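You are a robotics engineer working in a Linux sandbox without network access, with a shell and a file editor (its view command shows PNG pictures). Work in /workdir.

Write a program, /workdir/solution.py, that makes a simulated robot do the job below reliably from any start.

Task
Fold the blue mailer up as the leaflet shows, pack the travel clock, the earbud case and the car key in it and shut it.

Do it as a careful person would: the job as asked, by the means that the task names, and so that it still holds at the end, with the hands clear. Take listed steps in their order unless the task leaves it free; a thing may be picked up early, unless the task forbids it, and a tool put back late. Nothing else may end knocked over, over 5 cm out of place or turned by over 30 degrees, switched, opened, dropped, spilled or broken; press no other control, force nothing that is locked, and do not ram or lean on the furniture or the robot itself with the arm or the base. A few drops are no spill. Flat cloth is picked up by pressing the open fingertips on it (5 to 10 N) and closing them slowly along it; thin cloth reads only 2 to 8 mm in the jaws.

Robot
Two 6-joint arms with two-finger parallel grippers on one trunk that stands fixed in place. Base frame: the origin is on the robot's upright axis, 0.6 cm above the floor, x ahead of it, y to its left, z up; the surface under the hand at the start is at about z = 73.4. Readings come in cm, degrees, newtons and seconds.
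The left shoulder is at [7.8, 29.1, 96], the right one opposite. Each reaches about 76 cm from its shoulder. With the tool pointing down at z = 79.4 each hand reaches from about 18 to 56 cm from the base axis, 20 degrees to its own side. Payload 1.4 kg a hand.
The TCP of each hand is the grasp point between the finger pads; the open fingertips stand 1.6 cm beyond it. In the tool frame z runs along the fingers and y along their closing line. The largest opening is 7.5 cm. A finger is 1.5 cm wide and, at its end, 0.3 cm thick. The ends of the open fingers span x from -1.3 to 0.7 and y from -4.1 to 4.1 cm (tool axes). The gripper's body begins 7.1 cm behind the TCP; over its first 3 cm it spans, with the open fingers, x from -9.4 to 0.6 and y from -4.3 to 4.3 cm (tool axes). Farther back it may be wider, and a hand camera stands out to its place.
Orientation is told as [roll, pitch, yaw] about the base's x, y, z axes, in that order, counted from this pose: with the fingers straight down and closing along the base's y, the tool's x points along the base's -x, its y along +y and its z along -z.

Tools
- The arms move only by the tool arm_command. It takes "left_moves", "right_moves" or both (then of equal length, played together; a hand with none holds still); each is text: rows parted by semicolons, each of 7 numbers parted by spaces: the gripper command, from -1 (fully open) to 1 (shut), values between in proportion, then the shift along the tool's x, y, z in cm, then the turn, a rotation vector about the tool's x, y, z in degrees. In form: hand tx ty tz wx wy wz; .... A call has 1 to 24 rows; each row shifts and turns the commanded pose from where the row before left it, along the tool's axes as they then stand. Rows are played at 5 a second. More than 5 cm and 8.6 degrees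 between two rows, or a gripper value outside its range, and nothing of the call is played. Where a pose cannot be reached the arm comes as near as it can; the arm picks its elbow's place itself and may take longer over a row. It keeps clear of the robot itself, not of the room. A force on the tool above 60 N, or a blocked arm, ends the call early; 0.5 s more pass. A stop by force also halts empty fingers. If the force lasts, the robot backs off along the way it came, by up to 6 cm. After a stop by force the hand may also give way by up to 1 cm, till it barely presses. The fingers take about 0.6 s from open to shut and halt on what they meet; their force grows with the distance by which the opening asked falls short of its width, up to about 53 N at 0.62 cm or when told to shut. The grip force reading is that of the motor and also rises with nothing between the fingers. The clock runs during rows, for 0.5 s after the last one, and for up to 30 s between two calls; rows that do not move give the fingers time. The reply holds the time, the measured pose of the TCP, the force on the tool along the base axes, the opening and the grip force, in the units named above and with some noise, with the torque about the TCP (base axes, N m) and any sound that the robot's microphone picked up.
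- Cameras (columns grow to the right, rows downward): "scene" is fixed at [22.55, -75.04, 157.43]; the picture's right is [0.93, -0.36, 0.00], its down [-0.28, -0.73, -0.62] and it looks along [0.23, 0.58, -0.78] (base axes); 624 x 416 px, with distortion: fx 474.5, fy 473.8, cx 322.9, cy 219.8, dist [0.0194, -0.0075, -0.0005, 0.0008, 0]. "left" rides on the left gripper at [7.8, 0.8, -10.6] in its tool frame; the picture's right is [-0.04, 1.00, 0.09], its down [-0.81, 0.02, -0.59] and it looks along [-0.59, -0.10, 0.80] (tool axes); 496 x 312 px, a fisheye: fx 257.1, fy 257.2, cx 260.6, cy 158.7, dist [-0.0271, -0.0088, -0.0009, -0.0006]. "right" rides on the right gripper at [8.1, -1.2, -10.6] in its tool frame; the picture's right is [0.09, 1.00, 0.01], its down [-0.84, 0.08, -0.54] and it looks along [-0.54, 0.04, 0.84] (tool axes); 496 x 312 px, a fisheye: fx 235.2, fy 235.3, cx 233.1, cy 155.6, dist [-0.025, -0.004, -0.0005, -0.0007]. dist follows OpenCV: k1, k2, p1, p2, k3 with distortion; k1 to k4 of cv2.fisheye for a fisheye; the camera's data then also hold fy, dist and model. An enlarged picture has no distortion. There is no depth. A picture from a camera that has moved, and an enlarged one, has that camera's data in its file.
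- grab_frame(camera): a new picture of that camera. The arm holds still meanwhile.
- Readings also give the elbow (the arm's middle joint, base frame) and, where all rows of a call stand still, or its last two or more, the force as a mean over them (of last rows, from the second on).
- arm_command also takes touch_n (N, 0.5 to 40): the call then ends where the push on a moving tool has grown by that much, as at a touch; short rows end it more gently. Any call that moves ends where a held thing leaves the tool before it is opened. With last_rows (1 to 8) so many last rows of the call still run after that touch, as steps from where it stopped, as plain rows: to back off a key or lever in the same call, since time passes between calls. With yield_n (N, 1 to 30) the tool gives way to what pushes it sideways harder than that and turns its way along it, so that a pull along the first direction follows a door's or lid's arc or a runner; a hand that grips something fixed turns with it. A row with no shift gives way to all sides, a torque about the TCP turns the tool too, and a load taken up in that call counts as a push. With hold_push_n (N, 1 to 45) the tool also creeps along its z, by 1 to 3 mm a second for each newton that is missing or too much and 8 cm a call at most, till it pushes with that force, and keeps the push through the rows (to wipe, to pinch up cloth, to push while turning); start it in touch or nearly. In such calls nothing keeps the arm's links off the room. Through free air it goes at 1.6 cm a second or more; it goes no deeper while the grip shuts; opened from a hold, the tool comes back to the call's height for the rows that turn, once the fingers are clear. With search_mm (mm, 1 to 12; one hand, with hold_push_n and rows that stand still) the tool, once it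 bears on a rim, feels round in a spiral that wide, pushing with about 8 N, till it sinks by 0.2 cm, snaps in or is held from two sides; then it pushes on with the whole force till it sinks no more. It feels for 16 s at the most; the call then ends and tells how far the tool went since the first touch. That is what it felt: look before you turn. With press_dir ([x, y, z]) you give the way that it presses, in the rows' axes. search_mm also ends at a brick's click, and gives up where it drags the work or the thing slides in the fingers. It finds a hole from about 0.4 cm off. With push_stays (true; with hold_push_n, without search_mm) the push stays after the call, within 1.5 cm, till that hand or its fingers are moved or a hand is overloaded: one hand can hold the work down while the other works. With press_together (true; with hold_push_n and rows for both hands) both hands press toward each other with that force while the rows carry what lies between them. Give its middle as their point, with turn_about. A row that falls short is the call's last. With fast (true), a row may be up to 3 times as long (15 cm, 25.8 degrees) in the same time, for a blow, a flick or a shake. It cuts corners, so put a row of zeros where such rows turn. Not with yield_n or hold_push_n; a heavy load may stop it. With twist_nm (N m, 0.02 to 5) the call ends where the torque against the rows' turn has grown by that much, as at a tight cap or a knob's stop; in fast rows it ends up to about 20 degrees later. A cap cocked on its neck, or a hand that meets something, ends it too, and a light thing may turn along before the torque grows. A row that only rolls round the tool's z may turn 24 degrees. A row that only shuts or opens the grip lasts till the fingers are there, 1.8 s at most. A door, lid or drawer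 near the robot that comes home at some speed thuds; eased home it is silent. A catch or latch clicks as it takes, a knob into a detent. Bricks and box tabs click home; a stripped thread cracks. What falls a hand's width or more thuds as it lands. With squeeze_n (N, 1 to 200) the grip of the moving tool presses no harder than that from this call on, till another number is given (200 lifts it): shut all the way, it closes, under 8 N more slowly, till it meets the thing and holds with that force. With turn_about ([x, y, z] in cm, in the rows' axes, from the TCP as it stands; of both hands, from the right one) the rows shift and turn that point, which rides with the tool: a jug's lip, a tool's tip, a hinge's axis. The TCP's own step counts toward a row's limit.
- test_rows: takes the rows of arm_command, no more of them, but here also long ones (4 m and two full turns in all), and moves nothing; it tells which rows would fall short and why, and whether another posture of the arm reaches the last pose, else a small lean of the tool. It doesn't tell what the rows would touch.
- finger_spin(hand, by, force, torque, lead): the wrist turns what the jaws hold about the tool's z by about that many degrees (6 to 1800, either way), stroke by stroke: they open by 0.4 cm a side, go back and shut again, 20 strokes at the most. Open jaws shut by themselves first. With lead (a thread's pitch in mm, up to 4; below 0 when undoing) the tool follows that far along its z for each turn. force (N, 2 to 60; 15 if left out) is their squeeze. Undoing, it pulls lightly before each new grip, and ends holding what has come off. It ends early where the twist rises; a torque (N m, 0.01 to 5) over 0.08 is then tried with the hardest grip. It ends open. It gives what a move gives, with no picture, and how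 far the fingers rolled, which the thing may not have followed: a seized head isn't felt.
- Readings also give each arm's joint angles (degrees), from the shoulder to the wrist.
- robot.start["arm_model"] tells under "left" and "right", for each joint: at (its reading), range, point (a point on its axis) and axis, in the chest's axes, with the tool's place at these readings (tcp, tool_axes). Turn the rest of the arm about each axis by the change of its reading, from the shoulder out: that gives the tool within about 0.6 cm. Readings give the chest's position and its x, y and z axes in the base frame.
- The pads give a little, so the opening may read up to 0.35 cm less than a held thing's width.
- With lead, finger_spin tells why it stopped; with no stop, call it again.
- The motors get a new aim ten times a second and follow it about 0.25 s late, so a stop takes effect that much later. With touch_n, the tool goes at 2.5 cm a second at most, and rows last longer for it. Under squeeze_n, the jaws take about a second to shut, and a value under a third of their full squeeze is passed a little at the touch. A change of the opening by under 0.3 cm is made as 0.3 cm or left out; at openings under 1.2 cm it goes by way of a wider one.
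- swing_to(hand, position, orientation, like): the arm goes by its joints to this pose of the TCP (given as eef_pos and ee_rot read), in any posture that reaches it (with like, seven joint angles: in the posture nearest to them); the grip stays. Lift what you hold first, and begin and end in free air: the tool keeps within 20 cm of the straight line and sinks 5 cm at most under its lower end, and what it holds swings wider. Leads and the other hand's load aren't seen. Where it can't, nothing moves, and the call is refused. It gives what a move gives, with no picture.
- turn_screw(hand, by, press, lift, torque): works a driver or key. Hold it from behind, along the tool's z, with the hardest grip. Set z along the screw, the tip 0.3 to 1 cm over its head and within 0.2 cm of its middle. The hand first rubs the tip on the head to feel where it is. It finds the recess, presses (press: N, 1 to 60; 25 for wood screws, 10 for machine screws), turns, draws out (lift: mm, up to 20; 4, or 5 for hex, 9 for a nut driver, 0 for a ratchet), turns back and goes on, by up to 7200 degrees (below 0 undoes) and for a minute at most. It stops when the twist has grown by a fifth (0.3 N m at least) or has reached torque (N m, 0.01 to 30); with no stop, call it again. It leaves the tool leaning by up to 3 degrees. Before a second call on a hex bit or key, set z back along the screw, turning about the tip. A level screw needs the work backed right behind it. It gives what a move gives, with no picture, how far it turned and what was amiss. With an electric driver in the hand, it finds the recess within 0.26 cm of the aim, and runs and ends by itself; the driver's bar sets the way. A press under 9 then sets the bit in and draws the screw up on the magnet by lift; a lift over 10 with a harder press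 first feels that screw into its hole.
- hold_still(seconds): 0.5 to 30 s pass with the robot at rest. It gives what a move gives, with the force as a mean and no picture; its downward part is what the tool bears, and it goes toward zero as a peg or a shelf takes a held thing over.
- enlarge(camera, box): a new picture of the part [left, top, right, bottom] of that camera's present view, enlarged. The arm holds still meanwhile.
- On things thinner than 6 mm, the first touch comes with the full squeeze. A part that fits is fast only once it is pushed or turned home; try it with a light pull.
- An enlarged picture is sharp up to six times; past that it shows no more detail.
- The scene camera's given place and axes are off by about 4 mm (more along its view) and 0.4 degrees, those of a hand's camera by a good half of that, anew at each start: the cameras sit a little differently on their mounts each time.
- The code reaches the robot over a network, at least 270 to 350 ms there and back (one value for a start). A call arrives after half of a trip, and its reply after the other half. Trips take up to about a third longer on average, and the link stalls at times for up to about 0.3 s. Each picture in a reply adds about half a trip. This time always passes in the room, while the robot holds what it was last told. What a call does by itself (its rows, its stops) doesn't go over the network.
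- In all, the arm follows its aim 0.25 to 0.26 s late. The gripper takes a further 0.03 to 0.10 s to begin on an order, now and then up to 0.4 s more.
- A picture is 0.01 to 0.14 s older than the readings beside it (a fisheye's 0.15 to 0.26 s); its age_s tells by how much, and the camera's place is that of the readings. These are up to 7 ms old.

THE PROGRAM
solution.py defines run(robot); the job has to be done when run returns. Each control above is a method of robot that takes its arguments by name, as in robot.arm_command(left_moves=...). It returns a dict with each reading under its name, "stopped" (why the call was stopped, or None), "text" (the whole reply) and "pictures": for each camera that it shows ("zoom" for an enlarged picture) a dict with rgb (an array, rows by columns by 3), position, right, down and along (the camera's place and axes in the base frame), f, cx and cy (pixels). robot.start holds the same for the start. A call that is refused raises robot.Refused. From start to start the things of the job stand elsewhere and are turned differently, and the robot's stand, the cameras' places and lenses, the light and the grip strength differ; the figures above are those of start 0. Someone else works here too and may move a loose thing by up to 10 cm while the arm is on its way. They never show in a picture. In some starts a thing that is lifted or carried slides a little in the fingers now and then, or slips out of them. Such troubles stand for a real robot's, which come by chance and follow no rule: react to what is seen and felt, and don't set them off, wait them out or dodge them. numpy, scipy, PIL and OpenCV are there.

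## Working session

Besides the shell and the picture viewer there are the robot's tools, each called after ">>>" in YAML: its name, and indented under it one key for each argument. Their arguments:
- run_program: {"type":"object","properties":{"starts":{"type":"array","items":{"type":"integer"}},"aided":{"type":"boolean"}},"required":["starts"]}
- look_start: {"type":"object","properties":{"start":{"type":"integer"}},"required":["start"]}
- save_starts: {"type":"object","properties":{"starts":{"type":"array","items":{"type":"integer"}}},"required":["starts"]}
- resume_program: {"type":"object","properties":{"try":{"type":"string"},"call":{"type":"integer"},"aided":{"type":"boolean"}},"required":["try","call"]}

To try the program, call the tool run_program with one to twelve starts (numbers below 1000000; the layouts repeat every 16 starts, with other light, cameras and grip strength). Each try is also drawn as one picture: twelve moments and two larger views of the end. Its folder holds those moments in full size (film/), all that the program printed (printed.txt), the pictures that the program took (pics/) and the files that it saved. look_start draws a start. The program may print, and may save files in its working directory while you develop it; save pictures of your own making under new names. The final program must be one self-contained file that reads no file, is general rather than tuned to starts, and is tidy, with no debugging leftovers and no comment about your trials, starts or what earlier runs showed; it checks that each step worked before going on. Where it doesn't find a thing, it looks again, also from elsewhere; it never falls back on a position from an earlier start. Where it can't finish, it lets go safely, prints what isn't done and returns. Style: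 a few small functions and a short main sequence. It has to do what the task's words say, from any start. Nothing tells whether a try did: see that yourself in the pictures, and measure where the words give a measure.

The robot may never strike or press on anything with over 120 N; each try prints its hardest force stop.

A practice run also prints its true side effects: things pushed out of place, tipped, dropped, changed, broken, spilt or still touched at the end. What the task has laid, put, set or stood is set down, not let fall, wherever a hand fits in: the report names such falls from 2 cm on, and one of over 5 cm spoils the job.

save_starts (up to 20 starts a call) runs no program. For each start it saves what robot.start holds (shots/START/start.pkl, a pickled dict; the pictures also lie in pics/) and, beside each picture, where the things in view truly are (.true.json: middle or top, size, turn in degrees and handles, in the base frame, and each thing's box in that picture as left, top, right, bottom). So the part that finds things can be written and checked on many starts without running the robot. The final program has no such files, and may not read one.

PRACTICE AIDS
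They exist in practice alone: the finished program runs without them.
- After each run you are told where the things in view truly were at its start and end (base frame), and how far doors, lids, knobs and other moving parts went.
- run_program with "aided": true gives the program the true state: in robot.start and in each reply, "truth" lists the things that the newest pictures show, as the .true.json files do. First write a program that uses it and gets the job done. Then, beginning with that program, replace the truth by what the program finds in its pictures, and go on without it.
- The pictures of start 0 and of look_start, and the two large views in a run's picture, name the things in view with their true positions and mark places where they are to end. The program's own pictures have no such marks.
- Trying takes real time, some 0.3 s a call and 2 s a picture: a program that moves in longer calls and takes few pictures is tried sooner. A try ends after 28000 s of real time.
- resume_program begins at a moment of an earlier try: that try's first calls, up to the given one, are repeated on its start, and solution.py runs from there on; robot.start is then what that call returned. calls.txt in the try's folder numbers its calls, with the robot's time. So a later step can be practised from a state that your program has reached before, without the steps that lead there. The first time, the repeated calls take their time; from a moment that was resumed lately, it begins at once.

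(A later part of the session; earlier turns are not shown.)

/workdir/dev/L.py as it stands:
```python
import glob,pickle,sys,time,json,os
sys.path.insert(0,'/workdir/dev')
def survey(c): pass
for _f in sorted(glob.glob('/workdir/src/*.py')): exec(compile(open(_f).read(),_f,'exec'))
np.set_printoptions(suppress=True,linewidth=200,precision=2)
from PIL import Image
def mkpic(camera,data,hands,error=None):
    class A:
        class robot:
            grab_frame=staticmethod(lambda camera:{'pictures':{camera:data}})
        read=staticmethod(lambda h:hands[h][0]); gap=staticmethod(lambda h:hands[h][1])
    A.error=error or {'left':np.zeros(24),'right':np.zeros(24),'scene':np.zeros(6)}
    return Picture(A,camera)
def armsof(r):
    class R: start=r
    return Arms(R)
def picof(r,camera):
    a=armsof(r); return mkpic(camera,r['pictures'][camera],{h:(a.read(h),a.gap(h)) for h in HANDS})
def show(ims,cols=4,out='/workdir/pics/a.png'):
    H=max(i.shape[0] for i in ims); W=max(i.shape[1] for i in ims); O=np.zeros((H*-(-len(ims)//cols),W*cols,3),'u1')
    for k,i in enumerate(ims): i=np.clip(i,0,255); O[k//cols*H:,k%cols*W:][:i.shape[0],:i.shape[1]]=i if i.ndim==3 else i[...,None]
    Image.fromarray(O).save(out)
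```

```bash
cd /workdir; cat src/4_fit.py src/5_cell.py
```

```text
# ---------------------------------------------------------------- the mailer's state from pictures

RINGS = [np.vstack([np.linspace([*a, 0], [*b, 0], int(np.linalg.norm(b - a) / 1.6) + 1, endpoint=False)
                    for a, b in zip(p.corners, np.roll(p.corners, -1, 0))]) for p in PANELS.values()]
RING_ENDS = np.cumsum([0] + [len(ring) for ring in RINGS])
OWNER = np.repeat(np.arange(len(RINGS)), np.diff(RING_ENDS))
FOLLOWER = np.concatenate([np.roll(np.arange(a, b), -1) for a, b in zip(RING_ENDS, RING_ENDS[1:])])
WITHIN = np.array([outside(p.corners, np.dstack(np.mgrid[-128:128, -128:128] + .5) / 4) < 0 for p in PANELS.values()])
SWINGS = {'front': (0, 105), 'back': (0, 110), 'lid': (-35, 95), 'flap': (-10, 115), 'front ear': (-60, 120), 'back ear': (-90, 120),
          'wing': (-30, 125), 'outer': (0, 91), 'top': (0, 100), 'inner': (-5, 125)}
# A state is the mailer's x, y and yaw, followed by the angles of its hinges.
STATE = ['x', 'y', 'yaw'] + HINGES
LEAST, MOST = np.transpose([SWINGS.get(name.rstrip('+-'), (-999, 999)) for name in STATE])


def state_of(box, angles):
    return np.array([*box[:2, 3], yaw_of(box), *map(angles.get, HINGES)])


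class Evidence:
    """Pictures, all turned toward the mailer and brought to one scale, against which a state can be scored."""
    SCALE, HALF = 5, 40

    def __init__(self, pictures, middle, level):
        self.level, self.eyes = level, np.array([p.pose[:3, 3] for p in pictures])
        self.lenses, self.blue, self.edges = map(np.array, zip(*[self.study(p, middle) for p in pictures]))

    def study(self, picture, middle):
        """The projection, how much each pixel speaks for card, and the edges there with their angles doubled."""
        T = looking(picture.pose[:3, 3], middle)
        far = np.linalg.norm(middle - T[:3, 3])
        lens = np.array([[0, far, self.HALF], [far, 0, self.HALF], [0, 0, 1 / self.SCALE]]) * self.SCALE @ inv(T)[:3]
        rgb = laid_on(picture, T @ pose([0, 0, far]), [self.HALF] * 2, self.SCALE)
        blue, hidden = blueness(rgb), np.uint8((rgb.max(2) < 12) | (picture.camera == 'scene'))
        for hand, k in picture.hands.items():
            for (x, y, z), radius in zip(apply(lens, balls(hand, k.pose, k.gap)), RADII):
                if z > radius + 2:
                    cv2.circle(hidden, (int(x / z), int(y / z)), int((1.3 * radius / z + .04) * far * self.SCALE), 1, -1)
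        hidden = (hidden > 0) & (blue < .14) & ~like_table(rgb)
        logs = np.log(rgb + 15)
        edges = ((cv2.Sobel(logs, -1, 0, 1) - 1j * cv2.Sobel(logs, -1, 1, 0)) ** 2).mean(2)
        near = np.ones((5, 5))
        edges *= cv2.dilate(np.uint8(blue > .15), near) * cv2.erode(cv2.medianBlur(np.uint8(~hidden), 7), near) / (np.abs(edges) + .12)
        edges = cv2.GaussianBlur(np.dstack([edges.real, edges.imag]), (0, 0), 1) @ np.complex64([1, 1j])
        return lens, np.clip((blue - .13) / .12, -1, 1) * ~hidden, edges

    def share(self, state):
        """The share of all that is blue which a state accounts for."""
        return self.score(state, False) * self.SCALE ** 2 / (self.blue.clip(0).sum() + 2000)

    def score(self, state, sharp=True):
        """How well a state explains the pictures, in square centimetres of card."""
        frames = pose([*state[:2], self.level], [0, 0, state[2]]) @ folded(state[3:])
        points = carried(frames[OWNER], np.vstack(RINGS))
        eyes = (self.eyes - frames[:, None, :3, 3]) @ frames[:, :3, :3]
        faces = points + .15 * np.sign(eyes[OWNER, :, 2].T)[..., None] * frames[OWNER, :3, 2]
        seen = faces @ self.lenses[:, :, :3].swapaxes(1, 2) + self.lenses[:, None, :, 3]
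        pixels, total = seen[..., :2] / np.maximum(seen[..., 2:], 3), 0
        for blue, corners in zip(self.blue, np.int32(pixels * 16)):
            card = np.zeros(blue.shape, np.uint8)
            for a, b in zip(RING_ENDS, RING_ENDS[1:]):
                cv2.fillConvexPoly(card, corners[a:b], 1, shift=4)
            total += cv2.mean(blue, card)[0] * cv2.countNonZero(card) / self.SCALE ** 2
        if not sharp:
            return total
        middles = np.float32(((points + points[FOLLOWER]) / 2 - frames[:, None, :3, 3]) @ frames[:, :3, :3])
        (u, v, z), (eye_u, eye_v, eye_z) = middles.transpose(2, 0, 1)[:, :, None], np.float32(eyes).transpose(2, 0, 1)[..., None]
        share = z / (z - eye_z + 1e-6)
        cells = [np.uint8(np.clip(4 * (a + share * (b - a)) + 128, 0, 255)) for a, b in ((u, eye_u), (v, eye_v))]
        covered = (WITHIN[np.arange(len(frames))[:, None, None], cells[0], cells[1]] & (z * np.sign(eye_z) < -.2)).any(0)
        columns, rows = np.int32(np.clip((pixels + pixels[:, FOLLOWER]) / 2 + .5, 0, 2 * self.HALF * self.SCALE)).transpose(2, 0, 1)
        strokes = (pixels[:, FOLLOWER] - pixels) @ [1, -1j]
        along = (self.edges[np.arange(len(rows))[:, None], rows, columns] * strokes ** 2).real / (np.abs(strokes) + .1)
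        return total + ((along - .2 * np.abs(strokes)) * ~covered).sum() / self.SCALE


def climb(merit, state, ways, sizes):
    """Go uphill from a state, by ever smaller steps along the given ways."""
    best = merit(state)
    for size, way, sign in product(sizes, ways, (1, -1)):
        while (value := merit(trial := np.clip(state + sign * size * way, LEAST, MOST))) > best:
            state, best = trial, value
    return state


def fit_state(evidence, before, expected):
    """The state that best explains the pictures. What they do not show is taken to be as it was, or as expected."""
    def merit(state, sharp=True):
        off = np.minimum(np.abs(state - before), np.abs(state - expected)) / np.r_[1, 1, 4, [12] * len(HINGES)]
        return evidence.score(state, sharp) - 3 * np.log1p(off ** 2).sum()

    def slid(state):
        return climb(lambda s: merit(s, False), state, slides, (4, 2, 2, 1, 1, .5))

    def loose(state):
        locked = [s for s in '+-' if state @ (axis['outer' + s] + axis['top' + s] + axis['inner' + s]) > 255]
        return [h for h in HINGES if 'top' not in h and not (h[-1] in locked and ('ear' in h or 'inner' in h))]

    def tuned(state, *sizes):
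        chains = [(a, b) for a, b in (('back', 'lid'), ('lid', 'flap'), ('outer+', 'inner+'), ('outer-', 'inner-')) if b in loose(state)]
        return climb(merit, state, slides + [10 * axis[h] for h in loose(state)] + [10 * (axis[a] - 1.6 * axis[b]) for a, b in chains], sizes)
    axis = dict(zip(STATE, np.eye(len(STATE))))
    slides = [axis['x'], axis['y'], 4 * axis['yaw']]
    starts = [expected, before, slid(expected), slid(before)]
    if max(map(evidence.share, starts)) < .7:
        starts.append(max((slid(expected + by @ np.array(slides)) for by in product((-10, 0, 10), repeat=3)), key=evidence.share))
    state = max((tuned(s, .5, .25) for s in starts), key=merit)
    for _ in range(3):
        start = state
        for h in loose(state):
            trials = [state + (angle - state @ axis[h]) * axis[h] for angle in range(*SWINGS[h.rstrip('+-')], 7)]
            state = max([state] + [climb(merit, s, [axis[h]], [2.5]) for s in sorted(trials, key=merit)[-2:]], key=merit)
        state = tuned(state, .3, .15)
        if np.abs(state - start).max() < 10:
            break
    return tuned(state, .1, .05)
# ---------------------------------------------------------------- the work cell

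# Places of the left hand's camera, each with the point that it looks at; z is counted from the table.
EYES = {'front': ((23, 31, 30), (40, 5, 4)), 'side': ((38, 39, 25), (40, 11, 0)), 'rear': ((51, 33, 26), (42, 6, 2)),
        'far': ((28, 48, 27), (40, 8, 3)), 'top': ((35, 9, 31), (36, 0, 0))}


class Cell:
    """What is known of the table and the mailer, and the hands' moves in the mailer's frame."""

    def __init__(self, robot):
        self.arms, self.random = Arms(robot), np.random.default_rng(0)
        self.box, self.angles, self.mirrored = None, dict.fromkeys(HINGES, 0.), False
        self.level, self.ahead = 74., 0.  # height of the card on the table; how much farther out the table makes us work
        self.held, self.grasp = dict.fromkeys(HANDS), None
        self.count = Counter()  # how often those steps were done that the cameras cannot vouch for
        self.scene, self.seen, self.table, self.things = None, None, None, {}
        self.mounts = {h: inv(self.arms.read(h)) @ given_pose(robot.start['pictures'][h]) for h in HANDS}

    def hand(self, role):
        return role if role in HANDS else HANDS[(role == 'r') != self.mirrored]

    def hinge(self, name):
        return name.translate(str.maketrans('+-', '-+')) if self.mirrored else name

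    def angle(self, name):
        return self.angles[self.hinge(name)]

    def expect(self, angles):
        self.angles.update({self.hinge(name): angle for name, angle in angles.items()})

    def station(self, x, y, yaw):
        T = pose([x + self.ahead, y, self.level], [0, 0, yaw])
        return MIRROR_Y @ T @ MIRROR_X if self.mirrored else T

    def placed(self, role, k, box=None):
        """A key in the base frame. Keys for 'l' and 'r' are in the mailer's frame, those for 'left' and 'right' are not."""
        if role in HANDS:
            return k
        M = (self.box if box is None else box) @ (MIRROR_X if self.mirrored else np.eye(4))
        return Key(M @ k.pose @ (MIRROR_Y if self.mirrored else np.eye(4)), k.gap, M[:3, :3] @ k.push)

    def go(self, role, *keys, **options):
        return self.arms.move({self.hand(role): [self.placed(role, k) for k in keys]}, **options)

    def follow(self, role, *keys):
        """Go through keys against a changing load: what the soft joints fall short by is added to the next command."""
        hand, most = self.hand(role), np.repeat([2.5, 8], 3)
        for k in keys:
            self.go(role, k, step=1)
            short = change(self.arms.pose(hand), self.placed(role, k).pose)
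            self.arms.trim[hand] = np.clip(self.arms.trim[hand] + .8 * short, -most, most)

    def ease(self, role, *keys, box=None):
        """How well a hand gets to all these keys; below zero it does not."""
        hand, worst = self.hand(role), 9
        for k in keys:
            T = self.placed(role, k, box).pose
            worst = min(worst, margin(hand, T, self.arms.error[hand][:6]) / 4 - 1)
            worst = min(worst, room_to_chest(balls(hand, T, k.gap)) - 1.5) if worst > 0 else worst
        return worst

    def travel(self, role, k, make_way=True):
        """Go to a key through free air, by a detour if the straight way is not clear."""
        hand, k = self.hand(role), self.placed(role, k)
        other, start = HANDS[hand == 'left'], self.arms.pose(hand)
        if not self.held[other] and room_between(balls(hand, *k[:2]), balls(other, self.arms.pose(other), 7.5)) < 4 and make_way:
            self.stand_by(other, 'far')
        neighbour = balls(other, self.arms.pose(other), self.arms.gap(other))
        card = cKDTree([[0, 0, 0]] if self.box is None else np.vstack([apply(self.box @ fold(n, self.angles), FILL[n]) for n in PANELS]))

        def room(T):
            B = balls(hand, T, max(k.gap, self.arms.gap(hand)))
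            return min(room_to_chest(B), room_between(B, neighbour), (card.query(B)[0] - RADII).min(),
                       (B[:, 2] - RADII).min() - self.level - 1.5, 66 + self.ahead - (B[:, 0] + RADII).max(),
                       margin(hand, T, self.arms.error[hand][:6]) / 3 + 2)

        def lack(stops):
            worst = 0
            for T in (T for A, B in zip([start] + stops, stops) for T in between(hand, A, B, 3, 12)):
                worst = max(worst, min(2.5, *(free + .2 * distance(T, end) @ [1, .2] for end, free in ends)) - .4 - room(T))
                if worst >= least:
                    break
            return worst
        ends, way, least = [(T, room(T)) for T in (start, k.pose)], None, 2
        straight = between(hand, start, k.pose, 3, 12)
        for spread in np.arange(150) ** .6:
            via = changed(straight[self.random.integers(len(straight))], spread * self.random.normal([0, 0, .3, 0, 0, 0], [.6] * 3 + [1] * 3))
            stops = [via, k.pose] if spread else [k.pose]
            if least > 0 and (short := lack(stops)) < least:
                way, least = stops, short
        if way is None:
            raise Stuck('no free way for the %s hand' % hand)
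        self.go(hand, *[Key(T, k.gap) for T in way], step=4.5, wait=1)
        self.arms.sync(hand)

    def let_go(self, role):
        """Open the jaws a little and draw the tool back along itself."""
        hand = self.hand(role)
        here = Key(self.arms.pose(hand), min(7.5, self.arms.gap(hand) + (2.5 if self.arms.gap(hand) > .1 else 0)))
        self.held[hand] = None
        back = max((by for by in (2, 4, 6, 7.5) if self.ease(hand, drawn_back(here, by)) > -1), default=0)
        self.go(hand, here, here, here, drawn_back(here, back), squeeze_n=200)

    def gaze(self, hand, eye, target):
        """The key at which a hand's camera stands at the eye and sees the target past its fingertips."""
        camera = looking(*np.multiply([eye, target], [1, SIDE[hand], 1]) + [self.ahead, 0, self.level])
        return Key(camera @ pose(turn=[0, -17, 0]) @ pose(turn=[0, 0, 90]) @ inv(self.mounts[hand]), 7.5)

    def stand_by(self, role, eye='front'):
        hand = self.hand(role)
        if self.held[hand]:
            self.let_go(hand)
        self.travel(hand, self.gaze(hand, *EYES[eye]), eye == 'top')

    def check_grip(self, role, what, least=.1, most=.5):
        if not least < self.arms.gap(self.hand(role)) < most:
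            raise Stuck('the %s is not in the jaws' % what)
        self.held[self.hand(role)] = what

    def overview(self):
        """The scene camera's picture, enlarged round the mailer."""
        points = np.vstack([apply(self.box @ fold(n, self.angles), FILL[n]) for n in PANELS])
        pixels = self.scene.pixels(np.vstack([points + [x, y, 0] for x, y in product((-4, 4), repeat=2)]))
        size = self.scene.data['rgb'].shape[1::-1]
        return Picture(self.arms, 'scene', np.clip([pixels.min(0), pixels.max(0)], 0, size).ravel().tolist())

    def views(self, hands, eyes):
        """Pictures from those of the named places that the hands get to."""
        pictures = []
        for hand, eye in product(hands, eyes):
            with suppress(Stuck):
                self.stand_by(hand, eye)
                pictures.append(Picture(self.arms, hand))
        return pictures

    def look(self):
        """Bring the mailer's pose and angles in line with what the free hands' cameras and the scene camera see."""
        free = sorted((h for h in HANDS if not self.held[h]), key=lambda h: -self.arms.pose(h)[2, 3])
        for eyes in (('rear', 'side', 'front')[len(free) - 1:], ('rear', 'far', 'front')):
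            pictures = self.views(free, eyes) + [self.overview()]
            if max(self.angles.values()) < 10 and (blank := find_blank(pictures, self.level)) is not None:
                self.seen = state_of(blank, self.angles)
            evidence, expected = Evidence(pictures, apply(self.box, [0, 3, 5]), self.level), state_of(self.box, self.angles)
            self.seen[2] += 360 * round((expected[2] - self.seen[2]) / 360)
            state = fit_state(evidence, self.seen, expected)
            self.box = pose([*state[:2], self.level], [0, 0, state[2]])
            if evidence.share(state) > .6:
                self.seen, self.angles = state, dict(zip(HINGES, state[3:]))
                return
        raise Stuck('the mailer cannot be made out')


def calibration_views(c, hand, count=18):
    """Pictures of the flat blank from poses like those that the folding will use."""
    here, keys, outline = Picture(c.arms, hand), [], apply(c.box, OUTLINE[::5])
    height, width = here.data['rgb'].shape[:2]
    for attempt in range(6000):
        x, y, z, lean_x, lean_y, head = c.random.uniform([28, -10, 8, -45, -10, 60], [50, 28, 22, 10, 60, 230])
        k = key([x, y * SIDE[hand], z + c.level], (lean_x, lean_y * SIDE[hand]), head * SIDE[hand], 7.5)
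        pixels = here.pixels(outline, k.pose @ c.mounts[hand]) / [width, height]
        if len(keys) < count and (np.abs(pixels - [.5, .25]) < [.42, .25]).all(1).mean() > .55 - attempt / 8000 and c.ease(hand, k) > 1.5:
            keys.append(k)
    pictures = [here]
    while keys:
        keys.sort(key=lambda k: -distance(k.pose, c.arms.pose(hand)) @ [2, 1])
        c.travel(hand, keys.pop())
        pictures.append(Picture(c.arms, hand))
    c.stand_by(hand)
    return pictures


def calibrate(c):
    """Find the blank, and measure on it where the hands and the cameras truly are."""
    for _ in range(3):
        pictures = c.views(HANDS, ['rear']) + c.views(HANDS, ['side', 'far', 'front'])
        c.scene = Picture(c.arms, 'scene')
        c.box = find_blank(pictures + [c.scene], c.level)
        if c.box is None:
            continue
        pictures += [c.overview()] + calibration_views(c, 'left') + calibration_views(c, 'right') + [c.scene]
        for reaches in ((40, 30, 20, 12, 8, 5, 3, 3), (10, 5, 3, 3)):
            c.box, agreeing = fit_errors(c.arms, pictures, c.box, reaches)
        c.level, c.seen = c.box[2, 3], state_of(c.box, c.angles)
        if agreeing > .75:
            return
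    raise Stuck('the flat mailer could not be made out')
```

```bash
cd /workdir; cat src/3_camera.py src/9_main.py; cat dev/V.py dev/t1.py; ls runs/096_start36 runs/096_start38 | head -120
```

```text
# ---------------------------------------------------------------- pictures

def given_pose(data):
    axes = np.transpose([data[k] for k in ('right', 'down', 'along')])
    return pose(data['position'], Rotation.from_matrix(axes).as_rotvec(degrees=True))


class Picture:
    """A picture with its lens, and the readings of the arms as it was taken."""

    def __init__(self, arms, camera, box=None):
        reply = arms.robot.grab_frame(camera=camera) if box is None else arms.robot.enlarge(camera=camera, box=box)
        self.camera, self.data = camera, reply['pictures'][camera if box is None else 'zoom']
        self.hands = {h: Key(arms.read(h), arms.gap(h)) for h in HANDS}
        self.given = given_pose(self.data)
        self.pose = self.placed(arms.error[camera])

    def placed(self, error):
        """The camera's true pose, given the errors of its arm and of its mount."""
        T = self.given @ pose(error[-6:-3], error[-3:])
        if self.camera == 'scene':
            return T
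        read = self.hands[self.camera].pose
        return true_pose(self.camera, read, error) @ inv(read) @ T

    def pixels(self, points, camera_pose=None):
        d = self.data
        x, y, z = np.moveaxis(apply(inv(self.pose if camera_pose is None else camera_pose), points), -1, 0)
        if d.get('model') == 'fisheye':
            off = np.hypot(x, y) + 1e-9
            angle = np.minimum(np.arctan2(off, z), 1.5)
            gain = angle * np.polyval([*d['dist'][::-1], 1], angle ** 2) / off
        else:
            z = np.maximum(z, .1)
            square, (k1, k2) = np.minimum((x * x + y * y) / z ** 2, 1), d.get('dist', (0, 0))[:2]
            gain = (1 + k1 * square + k2 * square ** 2) / z
        return np.stack([d['cx'] + d['f'] * gain * x, d['cy'] + d.get('fy', d['f']) * gain * y], -1)

    def shows(self, point):
        """Whether the line of sight to a point passes clear of both arms."""
        B = np.array([balls(hand, k.pose, k.gap) for hand, k in self.hands.items()]) - self.pose[:3, 3]
        ray = unit(point - self.pose[:3, 3])
        return not ((B @ ray > 3) & (np.linalg.norm(np.cross(B, ray), axis=2) < RADII + .3)).any()

    def colours(self, blur=.7):
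        return cv2.GaussianBlur(self.data['rgb'].astype(np.float32), (0, 0), blur)


def blueness(rgb):
    return (rgb[..., 2] - rgb[..., 0]) / (rgb[..., 2] + rgb[..., 0] + 20)


def against_table(rgb):
    """Each pixel's brightness and hue relative to the table, which is taken to be the warmest wide area in view."""
    blue, shown = blueness(rgb), (blueness(rgb) < .1) & (rgb.max(-1) > 30)
    table = np.median(rgb[shown & (blue <= np.quantile(blue[shown], .35))], 0) if shown.any() else 255
    logs = np.log((rgb + 8) / (table + 8))
    return logs.mean(-1), logs - logs.mean(-1, keepdims=True)


def like_table(rgb):
    light, hue = against_table(rgb)
    return np.hypot(np.linalg.norm(hue, axis=-1) / .11, np.maximum(light / .45, -light / .8)) < 1


def sample(image, pixels):
    return map_coordinates(image, [pixels[..., 1], pixels[..., 0]], order=1)


def laid_on(picture, plane, half, scale):
    """The picture laid on a plane, rows along the plane's x and columns along its y; black where it shows nothing."""
    xs, ys = [np.arange(-h * scale, h * scale + 1) / scale for h in half]
    pixels = picture.pixels(apply(plane, np.stack(np.broadcast_arrays(xs[:, None], ys, 0), -1))).astype(np.float32)
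    return cv2.remap(picture.colours(), pixels, None, cv2.INTER_LINEAR)


# ---------------------------------------------------------------- the flat blank as a calibration target

ERROR_SIZES = np.r_[[2] * 6, .3, .3, .3, 1, 1, 1, [1] * 6, [.2] * 6]


def find_blank(pictures, z):
    """The rough pose of the flat blank, or None: its shape is slid over what is blue as seen from above."""
    middle, half = np.array([40, 0]), np.array([60, 90])
    maps = [laid_on(p, pose([*middle, z]), half, 1) for p in pictures]
    card, table = sum(blueness(rgb) > .2 for rgb in maps), sum(map(like_table, maps))
    votes = (card - table) / np.maximum(1, card + table)
    found = []
    for yaw in range(-180, 180, 3):
        shape = np.zeros((63, 63), np.float32)
        for p in PANELS.values():
            corners = p.corners @ pose(turn=[0, 0, yaw])[:2, :2].T + 31
            cv2.fillConvexPoly(shape, np.int32(corners[:, ::-1] * 16), 1, shift=4)
        match = cv2.matchTemplate(votes.astype(np.float32), shape, cv2.TM_CCORR) / shape.sum()
        found.append((match.max(), yaw, *np.unravel_index(match.argmax(), match.shape)))
    match, yaw, *cell = max(found)
    return pose([*(middle - half + cell + 31), z], [0, 0, yaw]) if match > .45 else None


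def sight_blank(picture, blank, reaches):
    """The camera's pose in the blank's frame from the blank's outline, and weights that tell how sure it is; or None."""
    rgb, camera, points = picture.colours(), inv(blank) @ picture.pose, OUTLINE + [0, 0, .15]
    planes = blueness(rgb), rgb[..., 0], rgb[..., 1]
    for reach in reaches:
        at = picture.pixels(points, camera)
        across = unit((picture.pixels(points + .1 * np.cross([0, 0, 1], OUTWARD), camera) - at)[:, ::-1] * [-1, 1])
        steps = np.arange(-reach - 2, reach + 2.1, .25)
        blue, red, green = [sample(plane, at[:, None] + steps[:, None] * across[:, None]) for plane in planes]
        drop = (blue[:, 5:-11] - blue[:, 11:-5]) * (blue[:, :-16] > .1) * (blue[:, 16:] < .04) * (red[:, 16:] > .85 * green[:, :-16])
        seen = drop.max(1) > .08
        if seen.sum() < 70:
            return None
        edge = at + steps[8:-8][drop.argmax(1)][:, None] * across

        def misses(x):
            off = picture.pixels(points[seen], camera @ pose(x[:3], x[3:])) - edge[seen]
            return np.r_[(off * across[seen]).sum(1), x * reach / 30]
        fit = least_squares(misses, np.zeros(6), loss='soft_l1', f_scale=reach / 6, max_nfev=8)
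        camera = camera @ pose(fit.x[:3], fit.x[3:])
    if np.median(np.abs(fit.fun)) > .6:
        return None
    spread = 3 * inv(fit.jac.T @ fit.jac) + np.diag([.04] * 3 + [.12] * 3) ** 2
    return camera, inv(np.linalg.cholesky(spread))


def fit_errors(arms, pictures, blank, reaches):
    """Set the errors of arms and cameras so that all pictures agree. Returns the blank's pose and the share that do."""
    sights = [(p, *s) for p in pictures if (s := sight_blank(p, blank, reaches))]

    def parts(x):
        return {'left': x[:24], 'right': x[24:48], 'scene': x[48:54]}, blank @ pose(x[54:57], [0, 0, x[57]])

    def misses(x):
        error, M = parts(x)
        return np.r_[np.ravel([weights @ numbers(inv(M @ camera) @ p.placed(error[p.camera])) for p, camera, weights in sights]),
                     x / np.r_[ERROR_SIZES, ERROR_SIZES, .4, .4, .8, .4, .4, .4, 5, 5, 2, 10]]
    x = np.r_[arms.error['left'], arms.error['right'], arms.error['scene'], 0, 0, 0, 0]
    slopes = (np.array([misses(x + .01 * d) for d in np.eye(58)]) - misses(x)).T / .01
    fit = least_squares(misses, x, lambda _: slopes.copy(), loss='soft_l1', f_scale=2, max_nfev=30)
    arms.error, blank = parts(fit.x)
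    for p in pictures:
        p.pose = p.placed(arms.error[p.camera])
    return blank, (np.abs(fit.fun[:-58]).reshape(-1, 6).max(1) < 6).sum() / len(pictures)


# ---------------------------------------------------------------- the job

Step = namedtuple('Step', 'what done do')


def work(c, *steps, tries=4):
    """Again and again do the first of the steps that the cameras do not show as done."""
    counts = dict.fromkeys(steps, 0)
    while step := next((s for s in steps if not s.done()), None):
        counts[step] += 1
        if counts[step] > tries:
            raise Stuck('could not ' + step.what)
        try:
            step.do(c)
        except Stuck as why:
            print('To %s: %s' % (step.what, why))
            withdraw(c, keep=('mailer', 'base'))
        c.look()


def withdraw(c, keep=()):
    c.arms.relax()
    for hand in map(c.hand, 'rl'):
        if c.held[hand] not in keep and (c.held[hand] or c.arms.pose(hand)[2, 3] < c.level + 21):
            with suppress(Stuck):
                c.let_go(hand)


def bent(c, least, *names):
    return lambda: sum(map(c.angle, names)) > least


def facing(c):
    return Step('turn the mailer to the robot', lambda: at_station(c, FACING), face_robot)


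def lay_ready(c):
    c.mirrored = bool(abs(yaw_of(c.box)) > 90)
    for name in SLOTS:
        work(c, Step('move the %s out of the way' % name, lambda: fairway(c).query(c.things[name].place)[0] > 7, lambda c: put_aside(c, name)), tries=8)
    work(c, Step('slide the blank into reach', lambda: at_station(c, LAID, 2.5, 6), shove), tries=12)


def raise_walls(c):
    work(c, Step('lift the front wall', bent(c, 15, 'front'), prise_front))
    work(c, Step("lift the lid's flap", bent(c, 15, 'back', 'lid', 'flap'), prise_flap),
         Step('raise the back wall', bent(c, 36, 'back'), raise_back),
         Step('crease the back wall', lambda: c.angle('back') > 75 and 'base' not in c.held.values(), crease_back))
    work(c, Step('raise the front wall', bent(c, 42, 'front'), raise_front), facing(c))


def ear_steps(c):
    return [Step('fold the %s ear' % wall, bent(c, 65, wall + ' ear+'), lambda c, wall=wall: fold_ear(c, wall)) for wall in ('back', 'front')]


def fold_ears(c):
    for c.mirrored in (c.mirrored, not c.mirrored):
        work(c, facing(c), *ear_steps(c))


def lock_sides(c):
    for c.mirrored in (c.mirrored, not c.mirrored):
        work(c, facing(c), Step('lift the side flap', bent(c, 11, 'outer+', 'top+', 'inner+'), prise_side),
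             Step('raise the side wall', lambda: 2 * c.angle('outer+') + c.angle('inner+') > 42, raise_side),
             Step('lock the side wall', lambda: c.count['tabs', c.mirrored] > 1 and bent(c, 255, 'outer+', 'top+', 'inner+')(), lock_side))


def pack_things(c):
    work(c, facing(c), *[Step('pack the ' + name, lambda name=name: packed(c, name), lambda c, name=name: pack(c, name)) for name in SLOTS], tries=8)
    for c.mirrored in (c.mirrored, not c.mirrored):
        work(c, facing(c), Step('make room by the side wall', lambda: c.count['room', c.mirrored], make_room))


def close_lid(c):
    for c.mirrored in (c.mirrored, not c.mirrored):
        work(c, facing(c), Step("fold the lid's wing", bent(c, 80, 'wing+'), fold_wing))
    work(c, Step("crease the lid's flap", lambda: c.angle('flap') > (35 if c.angle('lid') < 40 else 75), crease_flap),
         Step('shut the lid', bent(c, 178, 'back', 'lid'), shut))


STAGES = (('find the mailer', calibrate), ('find the three things', survey), ('lay the blank ready', lay_ready),
          ('raise the front and back walls', raise_walls), ('fold the ears in', fold_ears), ('lock the side walls', lock_sides),
          ('pack the three things', pack_things), ('shut the lid', close_lid))


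def run(robot):
    c = Cell(robot)
    for index, (_, stage) in enumerate(STAGES):
        try:
            stage(c)
        except Stuck as why:
            print('Stopped: %s. Not done: %s.' % (why, '; '.join(what for what, _ in STAGES[index:])))
            return withdraw(c)
    print('The mailer is folded, packed and shut.')
"""vision bench helpers"""
from L import *
import L as _L
def files(run): return sorted(f for r in run.split(',') for f in glob.glob('/workdir/runs/%s*/L*.pkl'%r))
def load(f):
    d=pickle.load(open(f,'rb')); err=d['after']['arms']['error']
    d['P']=[mkpic(p['camera'],dict(p['data'],rgb=cv2.imdecode(p['data']['rgb'],1)),p['hands'],err) for p in d['pics']]
    if not d['tag'].startswith(('cal','survey','close')): d['P']=[p for p in d['P'] if not d['after']['held'].get(p.camera)]
    d['name']=f.split('/')[-2][:3]+f.split('/')[-2][9:].rjust(3,'_')+os.path.basename(f)[:-4]
    return d
def cell(st):
    c=Cell.__new__(Cell); st=dict(st); a=st.pop('arms'); c.arms=Arms.__new__(Arms); c.arms.error=a['error']; c.arms.reply=a['reply']; c.arms.aim={h:Key(*k) for h,k in a['aim'].items()}; c.arms.trim={h:np.zeros(6) for h in HANDS}
    c.things={n:Thing(*(t+(5,))[:4]) for n,t in st.pop('things',{}).items()}; st['angles']=dict(st['angles']); c.__dict__.update(st); return c
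def overlay(p,box,angles,col=(255,255,0),im=None,s=1,gain=1.3):
    if im is None: im=cv2.resize(np.clip(p.data['rgb']*gain,0,255).astype('u1'),None,fx=s,fy=s,interpolation=cv2.INTER_CUBIC)
    for n,P in PANELS.items():
        C=P.corners; pts=np.vstack([np.linspace(a,b,6) for a,b in zip(C,np.roll(C,-1,0))])
        px=(p.pixels(apply(box@fold(n,angles),np.c_[pts,np.zeros(len(pts))]))+.5)*s-.5
        cv2.polylines(im,[np.int32(np.clip(px,-3000,3000)*16)],True,col,1,cv2.LINE_AA,4)
    return im
def find(run,n): return [f for f in files(run) if pickle.load(open(f,'rb'))['n']==n][-1]
if __name__=='__main__':
    ims=[]
    for n in sys.argv[2:]:
        d=load(find(sys.argv[1],int(n))); print(d['name'],{k:round(v) for k,v in d['truth']['angles'].items()})
        row=[cv2.resize(np.clip(p.data['rgb']*1.3,0,255).astype('u1'),(400,252),interpolation=cv2.INTER_AREA) for p in d['P']]; ims+=(row+[row[0]*0]*5)[:5]
    show(ims,5)
from V import *
for r in sys.argv[1:]:
  for f in files(r):
    if not ('slide' in f or 'move' in f): continue
    d=load(f); t=d['truth']; P=d['P'][-5:]; lev=d['after']['level']; t0=time.time()
    b=find_blank(P,lev); e=None if b is None else change(t['box'],b)[[0,1,5]].round(1)
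    print(d['name'],d['n'],e,'%.1f'%(time.time()-t0),end=' ')
    if '22' in r and d['n'] in (282,296):
        c=cell(d['before']); c.angles=dict.fromkeys(HINGES,0.); ev=Evidence(P,apply(c.box,[0,3,5]),lev); s=fit_state(ev,state_of(b,c.angles),state_of(c.box,c.angles)); print((s[:3]-state_of(t['box'],c.angles)[:3]).round(1),s[3:].round(),ev.share(s),ev.share(d['after']['seen']),end='')
    print()
runs/096_start36:
L000_cal.pkl
L001_survey.pkl
L002_close_earbud_case.pkl
L003_close_earbud_case.pkl
L004_move_earbud_case_out_o~.pkl
L005_close_travel_clock.pkl
L006_close_travel_clock.pkl
L007_move_travel_clock_out_~.pkl
L008_slide_blank_into_reach~.pkl
L009_slide_blank_into_reach~.pkl
L010_slide_blank_into_reach~.pkl
L011_slide_blank_into_reach~.pkl
L012_slide_blank_into_reach~.pkl
L013_slide_blank_into_reach~.pkl
L014_slide_blank_into_reach~.pkl
L015_lift_front_wall~.pkl
L016_lift_lids_flap~.pkl
L017_raise_back_wall~.pkl
L018_raise_back_wall~.pkl
L019_crease_back_wall~.pkl
L020_raise_front_wall~.pkl
L021_turn_mailer_to_robot~.pkl
L022_fold_back_ear~.pkl
L023_fold_back_ear~.pkl
L024_fold_front_ear~.pkl
L025_fold_back_ear.pkl
L026_fold_back_ear.pkl
L027_fold_back_ear.pkl
L028_fold_front_ear.pkl
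L029_lift_side_flap.pkl
L030_raise_side_wall.pkl
L031_lock_side_wall.pkl
L032_lock_side_wall.pkl
L033_lift_side_flap~.pkl
L034_lift_side_flap~.pkl
L035_lift_side_flap~.pkl
L036_raise_side_wall~.pkl
L037_lock_side_wall~.pkl
L038_pack_earbud_case~.pkl
L039_close_earbud_case.pkl
L040_close_earbud_case.pkl
L041_pack_earbud_case~.pkl
L042_close_earbud_case.pkl
L043_close_earbud_case.pkl
L044_pack_earbud_case~.pkl
L045_close_car_key.pkl
L046_close_car_key.pkl
L047_pack_car_key~.pkl
L048_close_car_key.pkl
L049_pack_car_key~.pkl
L050_close_car_key.pkl
L051_close_car_key.pkl
L052_pack_car_key~.pkl
L053_close_travel_clock.pkl
L054_close_travel_clock.pkl
L055_pack_travel_clock~.pkl
L056_make_room_by_side_wall~.pkl
L057_make_room_by_side_wall.pkl
L058_fold_lids_wing.pkl
L059_fold_lids_wing.pkl
calls.txt
detail.txt
film
film.png
log.txt
pics
printed.txt
solution.py
states.pkl

runs/096_start38:
L000_cal.pkl
L001_survey.pkl
L002_close_car_key.pkl
L003_close_car_key.pkl
L004_move_car_key_out_of_wa.pkl
L005_close_travel_clock.pkl
L006_close_travel_clock.pkl
L007_move_travel_clock_out_.pkl
L008_slide_blank_into_reach.pkl
L009_slide_blank_into_reach.pkl
L010_slide_blank_into_reach.pkl
L011_slide_blank_into_reach.pkl
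L012_lift_front_wall.pkl
L013_lift_lids_flap.pkl
L014_raise_back_wall.pkl
L015_raise_back_wall.pkl
L016_crease_back_wall.pkl
L017_raise_front_wall.pkl
L018_turn_mailer_to_robot.pkl
L019_fold_back_ear.pkl
L020_fold_back_ear.pkl
L021_fold_front_ear.pkl
L022_fold_back_ear~.pkl
L023_fold_back_ear~.pkl
L024_fold_back_ear~.pkl
L025_fold_front_ear~.pkl
L026_lift_side_flap~.pkl
L027_raise_side_wall~.pkl
L028_lock_side_wall~.pkl
L029_lock_side_wall~.pkl
L030_lift_side_flap.pkl
L031_lift_side_flap.pkl
L032_lift_side_flap.pkl
L033_raise_side_wall.pkl
L034_lock_side_wall.pkl
L035_pack_earbud_case.pkl
L036_close_earbud_case.pkl
L037_close_earbud_case.pkl
L038_pack_earbud_case.pkl
L039_close_car_key.pkl
L040_close_car_key.pkl
L041_pack_car_key.pkl
L042_close_travel_clock.pkl
L043_close_travel_clock.pkl
L044_pack_travel_clock.pkl
L045_make_room_by_side_wall.pkl
L046_make_room_by_side_wall~.pkl
L047_fold_lids_wing~.pkl
```

```bash
cd /workdir; cat dev/hooks.py dev/build.py; cat dev/ed.py
```

```text
# ======================= development hooks (not part of the final program)
import pickle, zlib, time as _time, traceback
np.set_printoptions(suppress=True, linewidth=200, precision=2)
_NAMES = {'front wall': 'front', 'back wall': 'back', 'lid': 'lid', 'tuck flap': 'flap'}
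for _n, _s in (('left', '-'), ('right', '+')):
    _NAMES.update({_n + ' ' + a: b + _s for a, b in (('front ear', 'front ear'), ('back ear', 'back ear'), ('outer wall', 'outer'), ('wall top', 'top'), ('inner wall', 'inner'), ('lid wing', 'wing'))})
_SH = lambda n: {'front': 'F', 'back': 'B'}.get(n, n if n in ('lid', 'flap') else ''.join(w[0] for w in n.split()) + n[-1])
class _D: n = 0; truth = {}; G = np.eye(4); states = {}; last = {}; stage = 0; looks = 0; log = []; c = None
_print = print
def _say(*a):
    _D.said.append(' '.join(map(str, a))); open('log.txt', 'w').write('\n'.join(_D.said) + '\n')
print = _say; _D.said = []
def _detail(*a):
    _D.log.append(' '.join(map(str, a))); open('detail.txt', 'w').write('\n'.join(_D.log) + '\n')
class _Robot:
    def __init__(s, r): s.r = r; s.start = r.start; s.Refused = r.Refused; s.take(r.start)
    def take(s, r):
        for t in r.get('truth') or []: _D.truth[t['name']] = dict(t, n=_D.n)
    def __getattr__(s, k):
        def f(**a):
            r = getattr(s.r, k)(**a); _D.n += 1
            if r.get('pictures'): s.take(r)
            if k == 'arm_command':
                extra = [l for l in r['text'].split('\n') if l and not l.startswith(('clock', 'left_', 'right_', 'chest', 'left joints', 'right joints', 'stops so', 'stopped in'))]
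                if extra or r['stopped']: _say('   !! #%d' % _D.n, (r['stopped'] or '')[:100], [e[:190] for e in extra])
            return r
        return f
def _true_state():
    T = _D.truth
    if 'blue mailer' not in T: return None
    m = T['blue mailer']; A = [(0, 0)]; B = [m['centre'][:2]]
    for n, p in {'back wall': (0, 5.9), 'front wall': (0, -5.9), 'left outer wall': (-9.83, 0), 'right outer wall': (9.83, 0)}.items():
        t = T.get('blue mailer ' + n)
        if t and t['n'] >= _D.since: A.append(p); B.append(t['pivot'][:2])
    A = np.array(A) @ [1, 1j]; B = np.array(B) @ [1, 1j]
    r = np.sum((B - B.mean()) * np.conj(A - A.mean())) + 40 * np.exp(1j * np.radians(m['yaw'])); r /= abs(r); p = B.mean() - r * A.mean()
    M = pose([p.real, p.imag, m['centre'][2] if m['tilt'] else (m['centre'][2] + m['foot_top_z'][0] + .15) / 2], [0, 0, np.angle(r, deg=True)])
    ang = {_NAMES[n[12:]]: t['now'] for n, t in T.items() if 'now' in t and t['n'] >= _D.since}
    things = {n: (apply(_D.G, T[n]['centre']), T[n]['yaw'] + 90 + yaw_of(_D.G), T[n]['tilt'], T[n]['size'], T[n]['n'] >= _D.since) for n in SIZES if n in T}
    return dict(box=_D.G @ M, angles=ang, tilt=m['tilt'], things=things)
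_D.since = 0
def _pack(p):
    d = dict(p.data); d['rgb'] = cv2.imencode('.png', d['rgb'])[1]
    return dict(camera=p.camera, data=d, hands={h: tuple(k[:2]) for h, k in p.hands.items()})
def _plain(c):
    d = {k: v for k, v in c.__dict__.items() if k not in ('arms', 'scene', 'things', 'grasp')}
    d['arms'] = dict(aim={h: tuple(k) for h, k in c.arms.aim.items()}, error=c.arms.error, reply={k: v for k, v in c.arms.reply.items() if k not in ('pictures', 'truth')})
    if hasattr(c, 'things'): d['things'] = {n: tuple(t) for n, t in c.things.items()}
    if getattr(c, 'grasp', None): d['grasp'] = tuple(c.grasp)
    d['scene'] = dict(c.scene.__dict__, data=dict(c.scene.data, rgb=c.scene.data['rgb'].shape), hands={h: tuple(k) for h, k in c.scene.hands.items()})
    d['scene'] = {k: v for k, v in d['scene'].items() if k in ('camera', 'data', 'hands', 'given', 'pose')}
    return pickle.loads(pickle.dumps(d))
def _restore(c, d):
    d = dict(d); a = d.pop('arms'); c.arms.aim = {h: Key(*k) for h, k in a['aim'].items()}; c.arms.error = a['error']; c.arms.reply = a['reply']
    c.scene = Picture.__new__(Picture); c.scene.__dict__.update(d.pop('scene')); c.scene.data = dict(c.scene.data, rgb=np.zeros(c.scene.data['rgb'], 'u1'))
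    if 'things' in d: c.things = {n: Thing(*t) for n, t in d.pop('things').items()}
    if 'grasp' in d: c.grasp = Key(*d.pop('grasp'))
    c.__dict__.update(d)
def _checkpoint(c):
    _D.states[_D.n] = zlib.compress(pickle.dumps((_plain(c), {k: getattr(_D, k) for k in ('n', 'truth', 'G', 'last', 'stage', 'looks')})))
    pickle.dump(_D.states, open('states.pkl', 'wb'))
_taken = []
_pinit = Picture.__init__
def _pi(s, *a, **k): _pinit(s, *a, **k); _taken.append(s)
Picture.__init__ = _pi
def _dump(tag, c, before, t):
    if SAVE: pickle.dump(dict(tag=tag, n=_D.n, pics=[_pack(p) for p in _taken], before=before, after=_plain(c), truth=t), open('L%03d_%s.pkl' % (_D.looks, tag.replace(' ', '_')), 'wb'))
    _D.looks += 1; _taken.clear()
def _true_things(c, t, names=None):
    for n, v in t['things'].items():
        if v[4] and (names is None or n in names): c.things[n] = Thing(n, v[0][:2], v[1], min(v[3][:2]))
_look = getattr(Cell, 'look', None)
def _dlook(c, *a, **k):
    before = _plain(c); _D.since = _D.n; _taken.clear(); t0 = _time.process_time()
    fail = None
    try: _look(c, *a, **k)
    except Stuck as e: fail = e
    t = _true_state()
    if 'box' in TRUTH: c.box = t['box'].copy(); c.box[2, 3] = c.level; c.angles.update(t['angles'])
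    if 'things' in TRUTH: _true_things(c, t)
    ang = t['angles'] if t else c.angles
    ch = {n: a for n, a in ang.items() if abs(a - _D.last.get(n, 0)) > 2.5}; _D.last.update(ch)
    err = ''
    if t and 'box' not in TRUTH:
        e = change(t['box'], c.box)[[0, 1, 5]]
        err = (' ERR %s' % e.round(1) if (np.abs(e) > [.25, .25, 1.2]).any() else '') + ''.join(' ERR %s=%.0f(%.0f)' % (_SH(n), c.angles[n], a) for n, a in ang.items() if abs(a - c.angles[n]) > 7 and n[:3] not in ('top', 'inn'))
    line = '  #%d (%.1f %.1f %.0f)%s %s%s' % (_D.n, *c.box[:2, 3], yaw_of(c.box), ' tilt%d' % t['tilt'] if t and t['tilt'] > 1 else '', ' '.join('%s=%.0f' % (_SH(n), a) for n, a in sorted(ch.items())), err)
    if t and _D.tag.startswith(('pack', 'make')): line += ' ' + ' '.join('%s%s y%.0f t%d' % (n[-4:], apply(inv(t['box']), v[0]).round(1), (v[1] - yaw_of(t['box'])) % 180, v[2]) for n, v in t['things'].items() if np.abs(apply(inv(t['box']), v[0])).max() < 12)
    _say(_D.tag, line); _detail('LOOK', line); _dump(_D.tag, c, before, t); _checkpoint(c)
    if fail: raise fail
Cell.look = _dlook; _D.tag = 'start'
_go = Cell.go
def _dgo(c, role, *keys, **k):
    try: return _go(c, role, *keys, **k)
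    finally:
        f = traceback.extract_stack()[-2]; h = c.hand(role); r = c.arms.reply
        if f.name != 'travel':
            tip = apply(inv(c.box) @ c.arms.pose(h), TIP) * [-1 if c.mirrored else 1, 1, 1]; extra = ''
            if f.name in WATCH:
                _D.since = _D.n; c.overview(); t = _true_state(); _taken.pop()
                if t: extra = ' | %s t%d ' % (numbers(inv(c.box) @ t['box'])[[0, 1, 2, 5]].round(1), t['tilt']) + ' '.join('%s=%.0f' % (_SH(n), a) for n, a in sorted(t['angles'].items()) if abs(a - _D.last.get(n, 0)) > 1.5)
            _detail('#%d' % _D.n, f.name, role, 'tip', tip.round(1), 'lag', change(c.arms.aim[h].pose, c.arms.read(h)).round(1), 'F', r[h + '_ft_force'], 'gap', r[h + '_finger_gap'], extra)
Cell.go = _dgo
_work = work
def work(c, *steps, **k):
    def wrap(s):
        def do(c):
            _D.tag = s.what.replace('the ', '').replace("'", '')[:22] + ('~' if c.mirrored else ''); _detail('STEP', _D.tag)
            if any(w in s.what for w in STOP): raise SystemExit
            s.do(c)
        return s._replace(do=do)
    _work(c, *map(wrap, steps), **k)
_calibrate = calibrate
def _dcal(c):
    try: _calibrate(c)
    finally:
        t = _true_state()
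        if t and c.box is not None: _D.G = c.box @ inv(t['box']); _say('cal', change(t['box'], c.box)[[0, 1, 2, 5]], c.arms.error['left'][:6].round(1), c.arms.error['right'][:6].round(1), '#%d' % _D.n)
        _dump('cal', c, None, _true_state())
_survey = survey
def survey(c, *a):
    before = _plain(c); _D.since = _D.n; _taken.clear()
    try: _survey(c, *a)
    finally:
        t = _true_state(); _dump('survey', c, before, t)
        if not a: _D.stage += 1; _checkpoint(c)
        _say('survey #%d %.1f' % (_D.n, c.ahead), *['%s(%.0f %.0f)' % (n[-4:], *v.place) for n, v in c.things.items()])
        for n in (a[0] if a else SIZES):
            if n in c.things: _thing_err(c, t, n, .8, 12)
def _thing_err(c, t, name, far, turn):
    if t and name in t['things']:
        v = t['things'][name]; e = (c.things[name].place - v[0][:2]).round(1), round(turn_between(c.things[name], Thing(name, 0, v[1], 0)))
        if np.abs(e[0]).max() > far or abs(e[1]) > turn: _say('   ERR', name, *e)
_closely = look_closely
def look_closely(c, name, *a):
    before = _plain(c); _D.since = _D.n; _taken.clear()
    try: return _closely(c, name, *a)
    finally:
        t = _true_state(); _dump('close ' + name, c, before, t); _thing_err(c, t, name, .4, 6)
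def _stage(i, f):
    def g(c):
        if i >= _D.stage: _D.stage = i; {calibrate: _dcal, _survey: survey}.get(f, f)(c)
    return g
STAGES = tuple((w, _stage(i, f)) for i, (w, f) in enumerate(STAGES))
_run = run; _cinit = Cell.__init__
def _ci(c, robot):
    if RESUME:
        d, e = min((pickle.loads(zlib.decompress(r)) for r in RESUME), key=lambda s: abs(s[0]['arms']['reply']['clock'] - robot.start['clock']) / 5 + sum(np.abs(np.subtract(s[0]['arms']['reply'][h + '_eef_pos'], robot.start[h + '_eef_pos'])).sum() for h in HANDS)); robot.start = dict(d['arms']['reply'], pictures=dict.fromkeys(HANDS, dict(position=[0, 0, 0], right=[1, 0, 0], down=[0, 1, 0], along=[0, 0, 1])))
    _cinit(c, robot); _D.c = c
    if RESUME:
        _restore(c, d)
        for k, v in e.items(): setattr(_D, k, v)
Cell.__init__ = _ci
def run(robot):
    try: main(Cell(_Robot(robot))) if 'main' in globals() else _run(_Robot(robot))
    except SystemExit: print('dev stop')
    except Exception as e: print(repr(e), [(f.name, f.line[:60]) for f in traceback.extract_tb(e.__traceback__)[-4:]])
    _print(_D.said[-1][:300])
def peek(c, tag='', *cams):
    _D.since = _D.n; c.overview()
    for h in cams: Picture(c.arms, c.hand(h))
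    t = _true_state(); r = c.arms.reply; m = [-1 if c.mirrored else 1, 1, 1]
    print(tag, numbers(inv(c.box) @ t['box'])[[0, 1, 2, 5]].round(1), ' '.join('%s=%.0f' % (_SH(n), a) for n, a in sorted(t['angles'].items()) if abs(a - _D.last.get(n, 0)) > 1.5),
          *[(ro, (m * apply(inv(c.box) @ c.arms.pose(c.hand(ro)), TIP)).round(1).tolist(), r[c.hand(ro) + '_ft_force'], r[c.hand(ro) + '_finger_gap']) for ro in 'r'])
"""build.py [final] [R=run:call] [TRUTH=box,things,table] [WATCH=fn,..] [STOP=words,..] [X=extra.py]"""
import sys,glob,pickle
o=dict(a.split('=',1) for a in sys.argv[1:] if '=' in a)
s=''.join(open(f).read() for f in sorted(glob.glob('/workdir/src/*.py')))
if 'final' not in sys.argv:
    st=None
    if 'R' in o:
        st=[pickle.load(open(glob.glob('/workdir/runs/%s*/states.pkl'%r)[0] if '_' not in r else '/workdir/runs/%s/states.pkl'%r,'rb'))[int(n)] for r,n in (x.split(':') for x in o['R'].split(','))]
    if 'def survey' not in s: s=s.replace("STAGES = (","def survey(c): pass\nSTAGES = (")
    L=lambda k,d='':[w.replace('_',' ') if k=='STOP' else w for w in o.get(k,d).split(',') if w]
    s+='\nRESUME=%r\nTRUTH=%r;WATCH=%r;STOP=%r;SAVE=%s;EYE_SET=%s\n'%(st,L('TRUTH'),L('WATCH'),L('STOP'),o.get('SAVE',1),o.get('EYES','(1,0)'))
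    s+=open('/workdir/dev/hooks.py').read()+(open(o['X']).read() if 'X' in o else '')
open('/workdir/solution.py','w').write(s)
def ed(f,*pairs):
    import glob
    f=glob.glob('/workdir/src/%s*'%f)[0] if '/' not in f else f
    s=open(f).read()
    for a,b in zip(pairs[::2],pairs[1::2]):
        assert a in s,(f,a[:70]); s=s.replace(a,b)
    open(f,'w').write(s)
def redef(f,code):
    """replace top-level defs (or methods, if indented) of the same name; new ones go before the next known one"""
    import glob,re
    f=glob.glob('/workdir/src/%s*'%f)[0] if '/' not in f else f
    s=open(f).read(); code=code.strip('\n'); ind=re.match(' *',code).group(); gap='\n\n' if ind else '\n\n\n'; pend=''
    for part in re.split(r'\n+(?=%s(?:def|class) )'%ind,code):
        name=re.match(r' *((?:def|class) \w+)',part).group(1)
        m=re.search(r'^%s%s[(:].*\n(?:(?:%s .*)?\n)*'%(ind,name,ind),s,re.M)
        if not m: pend+=part+gap; continue
        tail=m.group()[len(m.group().rstrip('\n')):]; s=s[:m.start()]+pend+part+tail+s[m.end():]; pend=''
    open(f,'w').write(s+pend)
def undef(f,*names):
    import glob,re
    f=glob.glob('/workdir/src/%s*'%f)[0]; s=open(f).read()
    for n in names:
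        s,k=re.subn(r'^(?:def|class) %s[(:].*\n(?:(?: .*)?\n)*'%n,'',s,flags=re.M); assert k==1,n
    open(f,'w').write(s)
```

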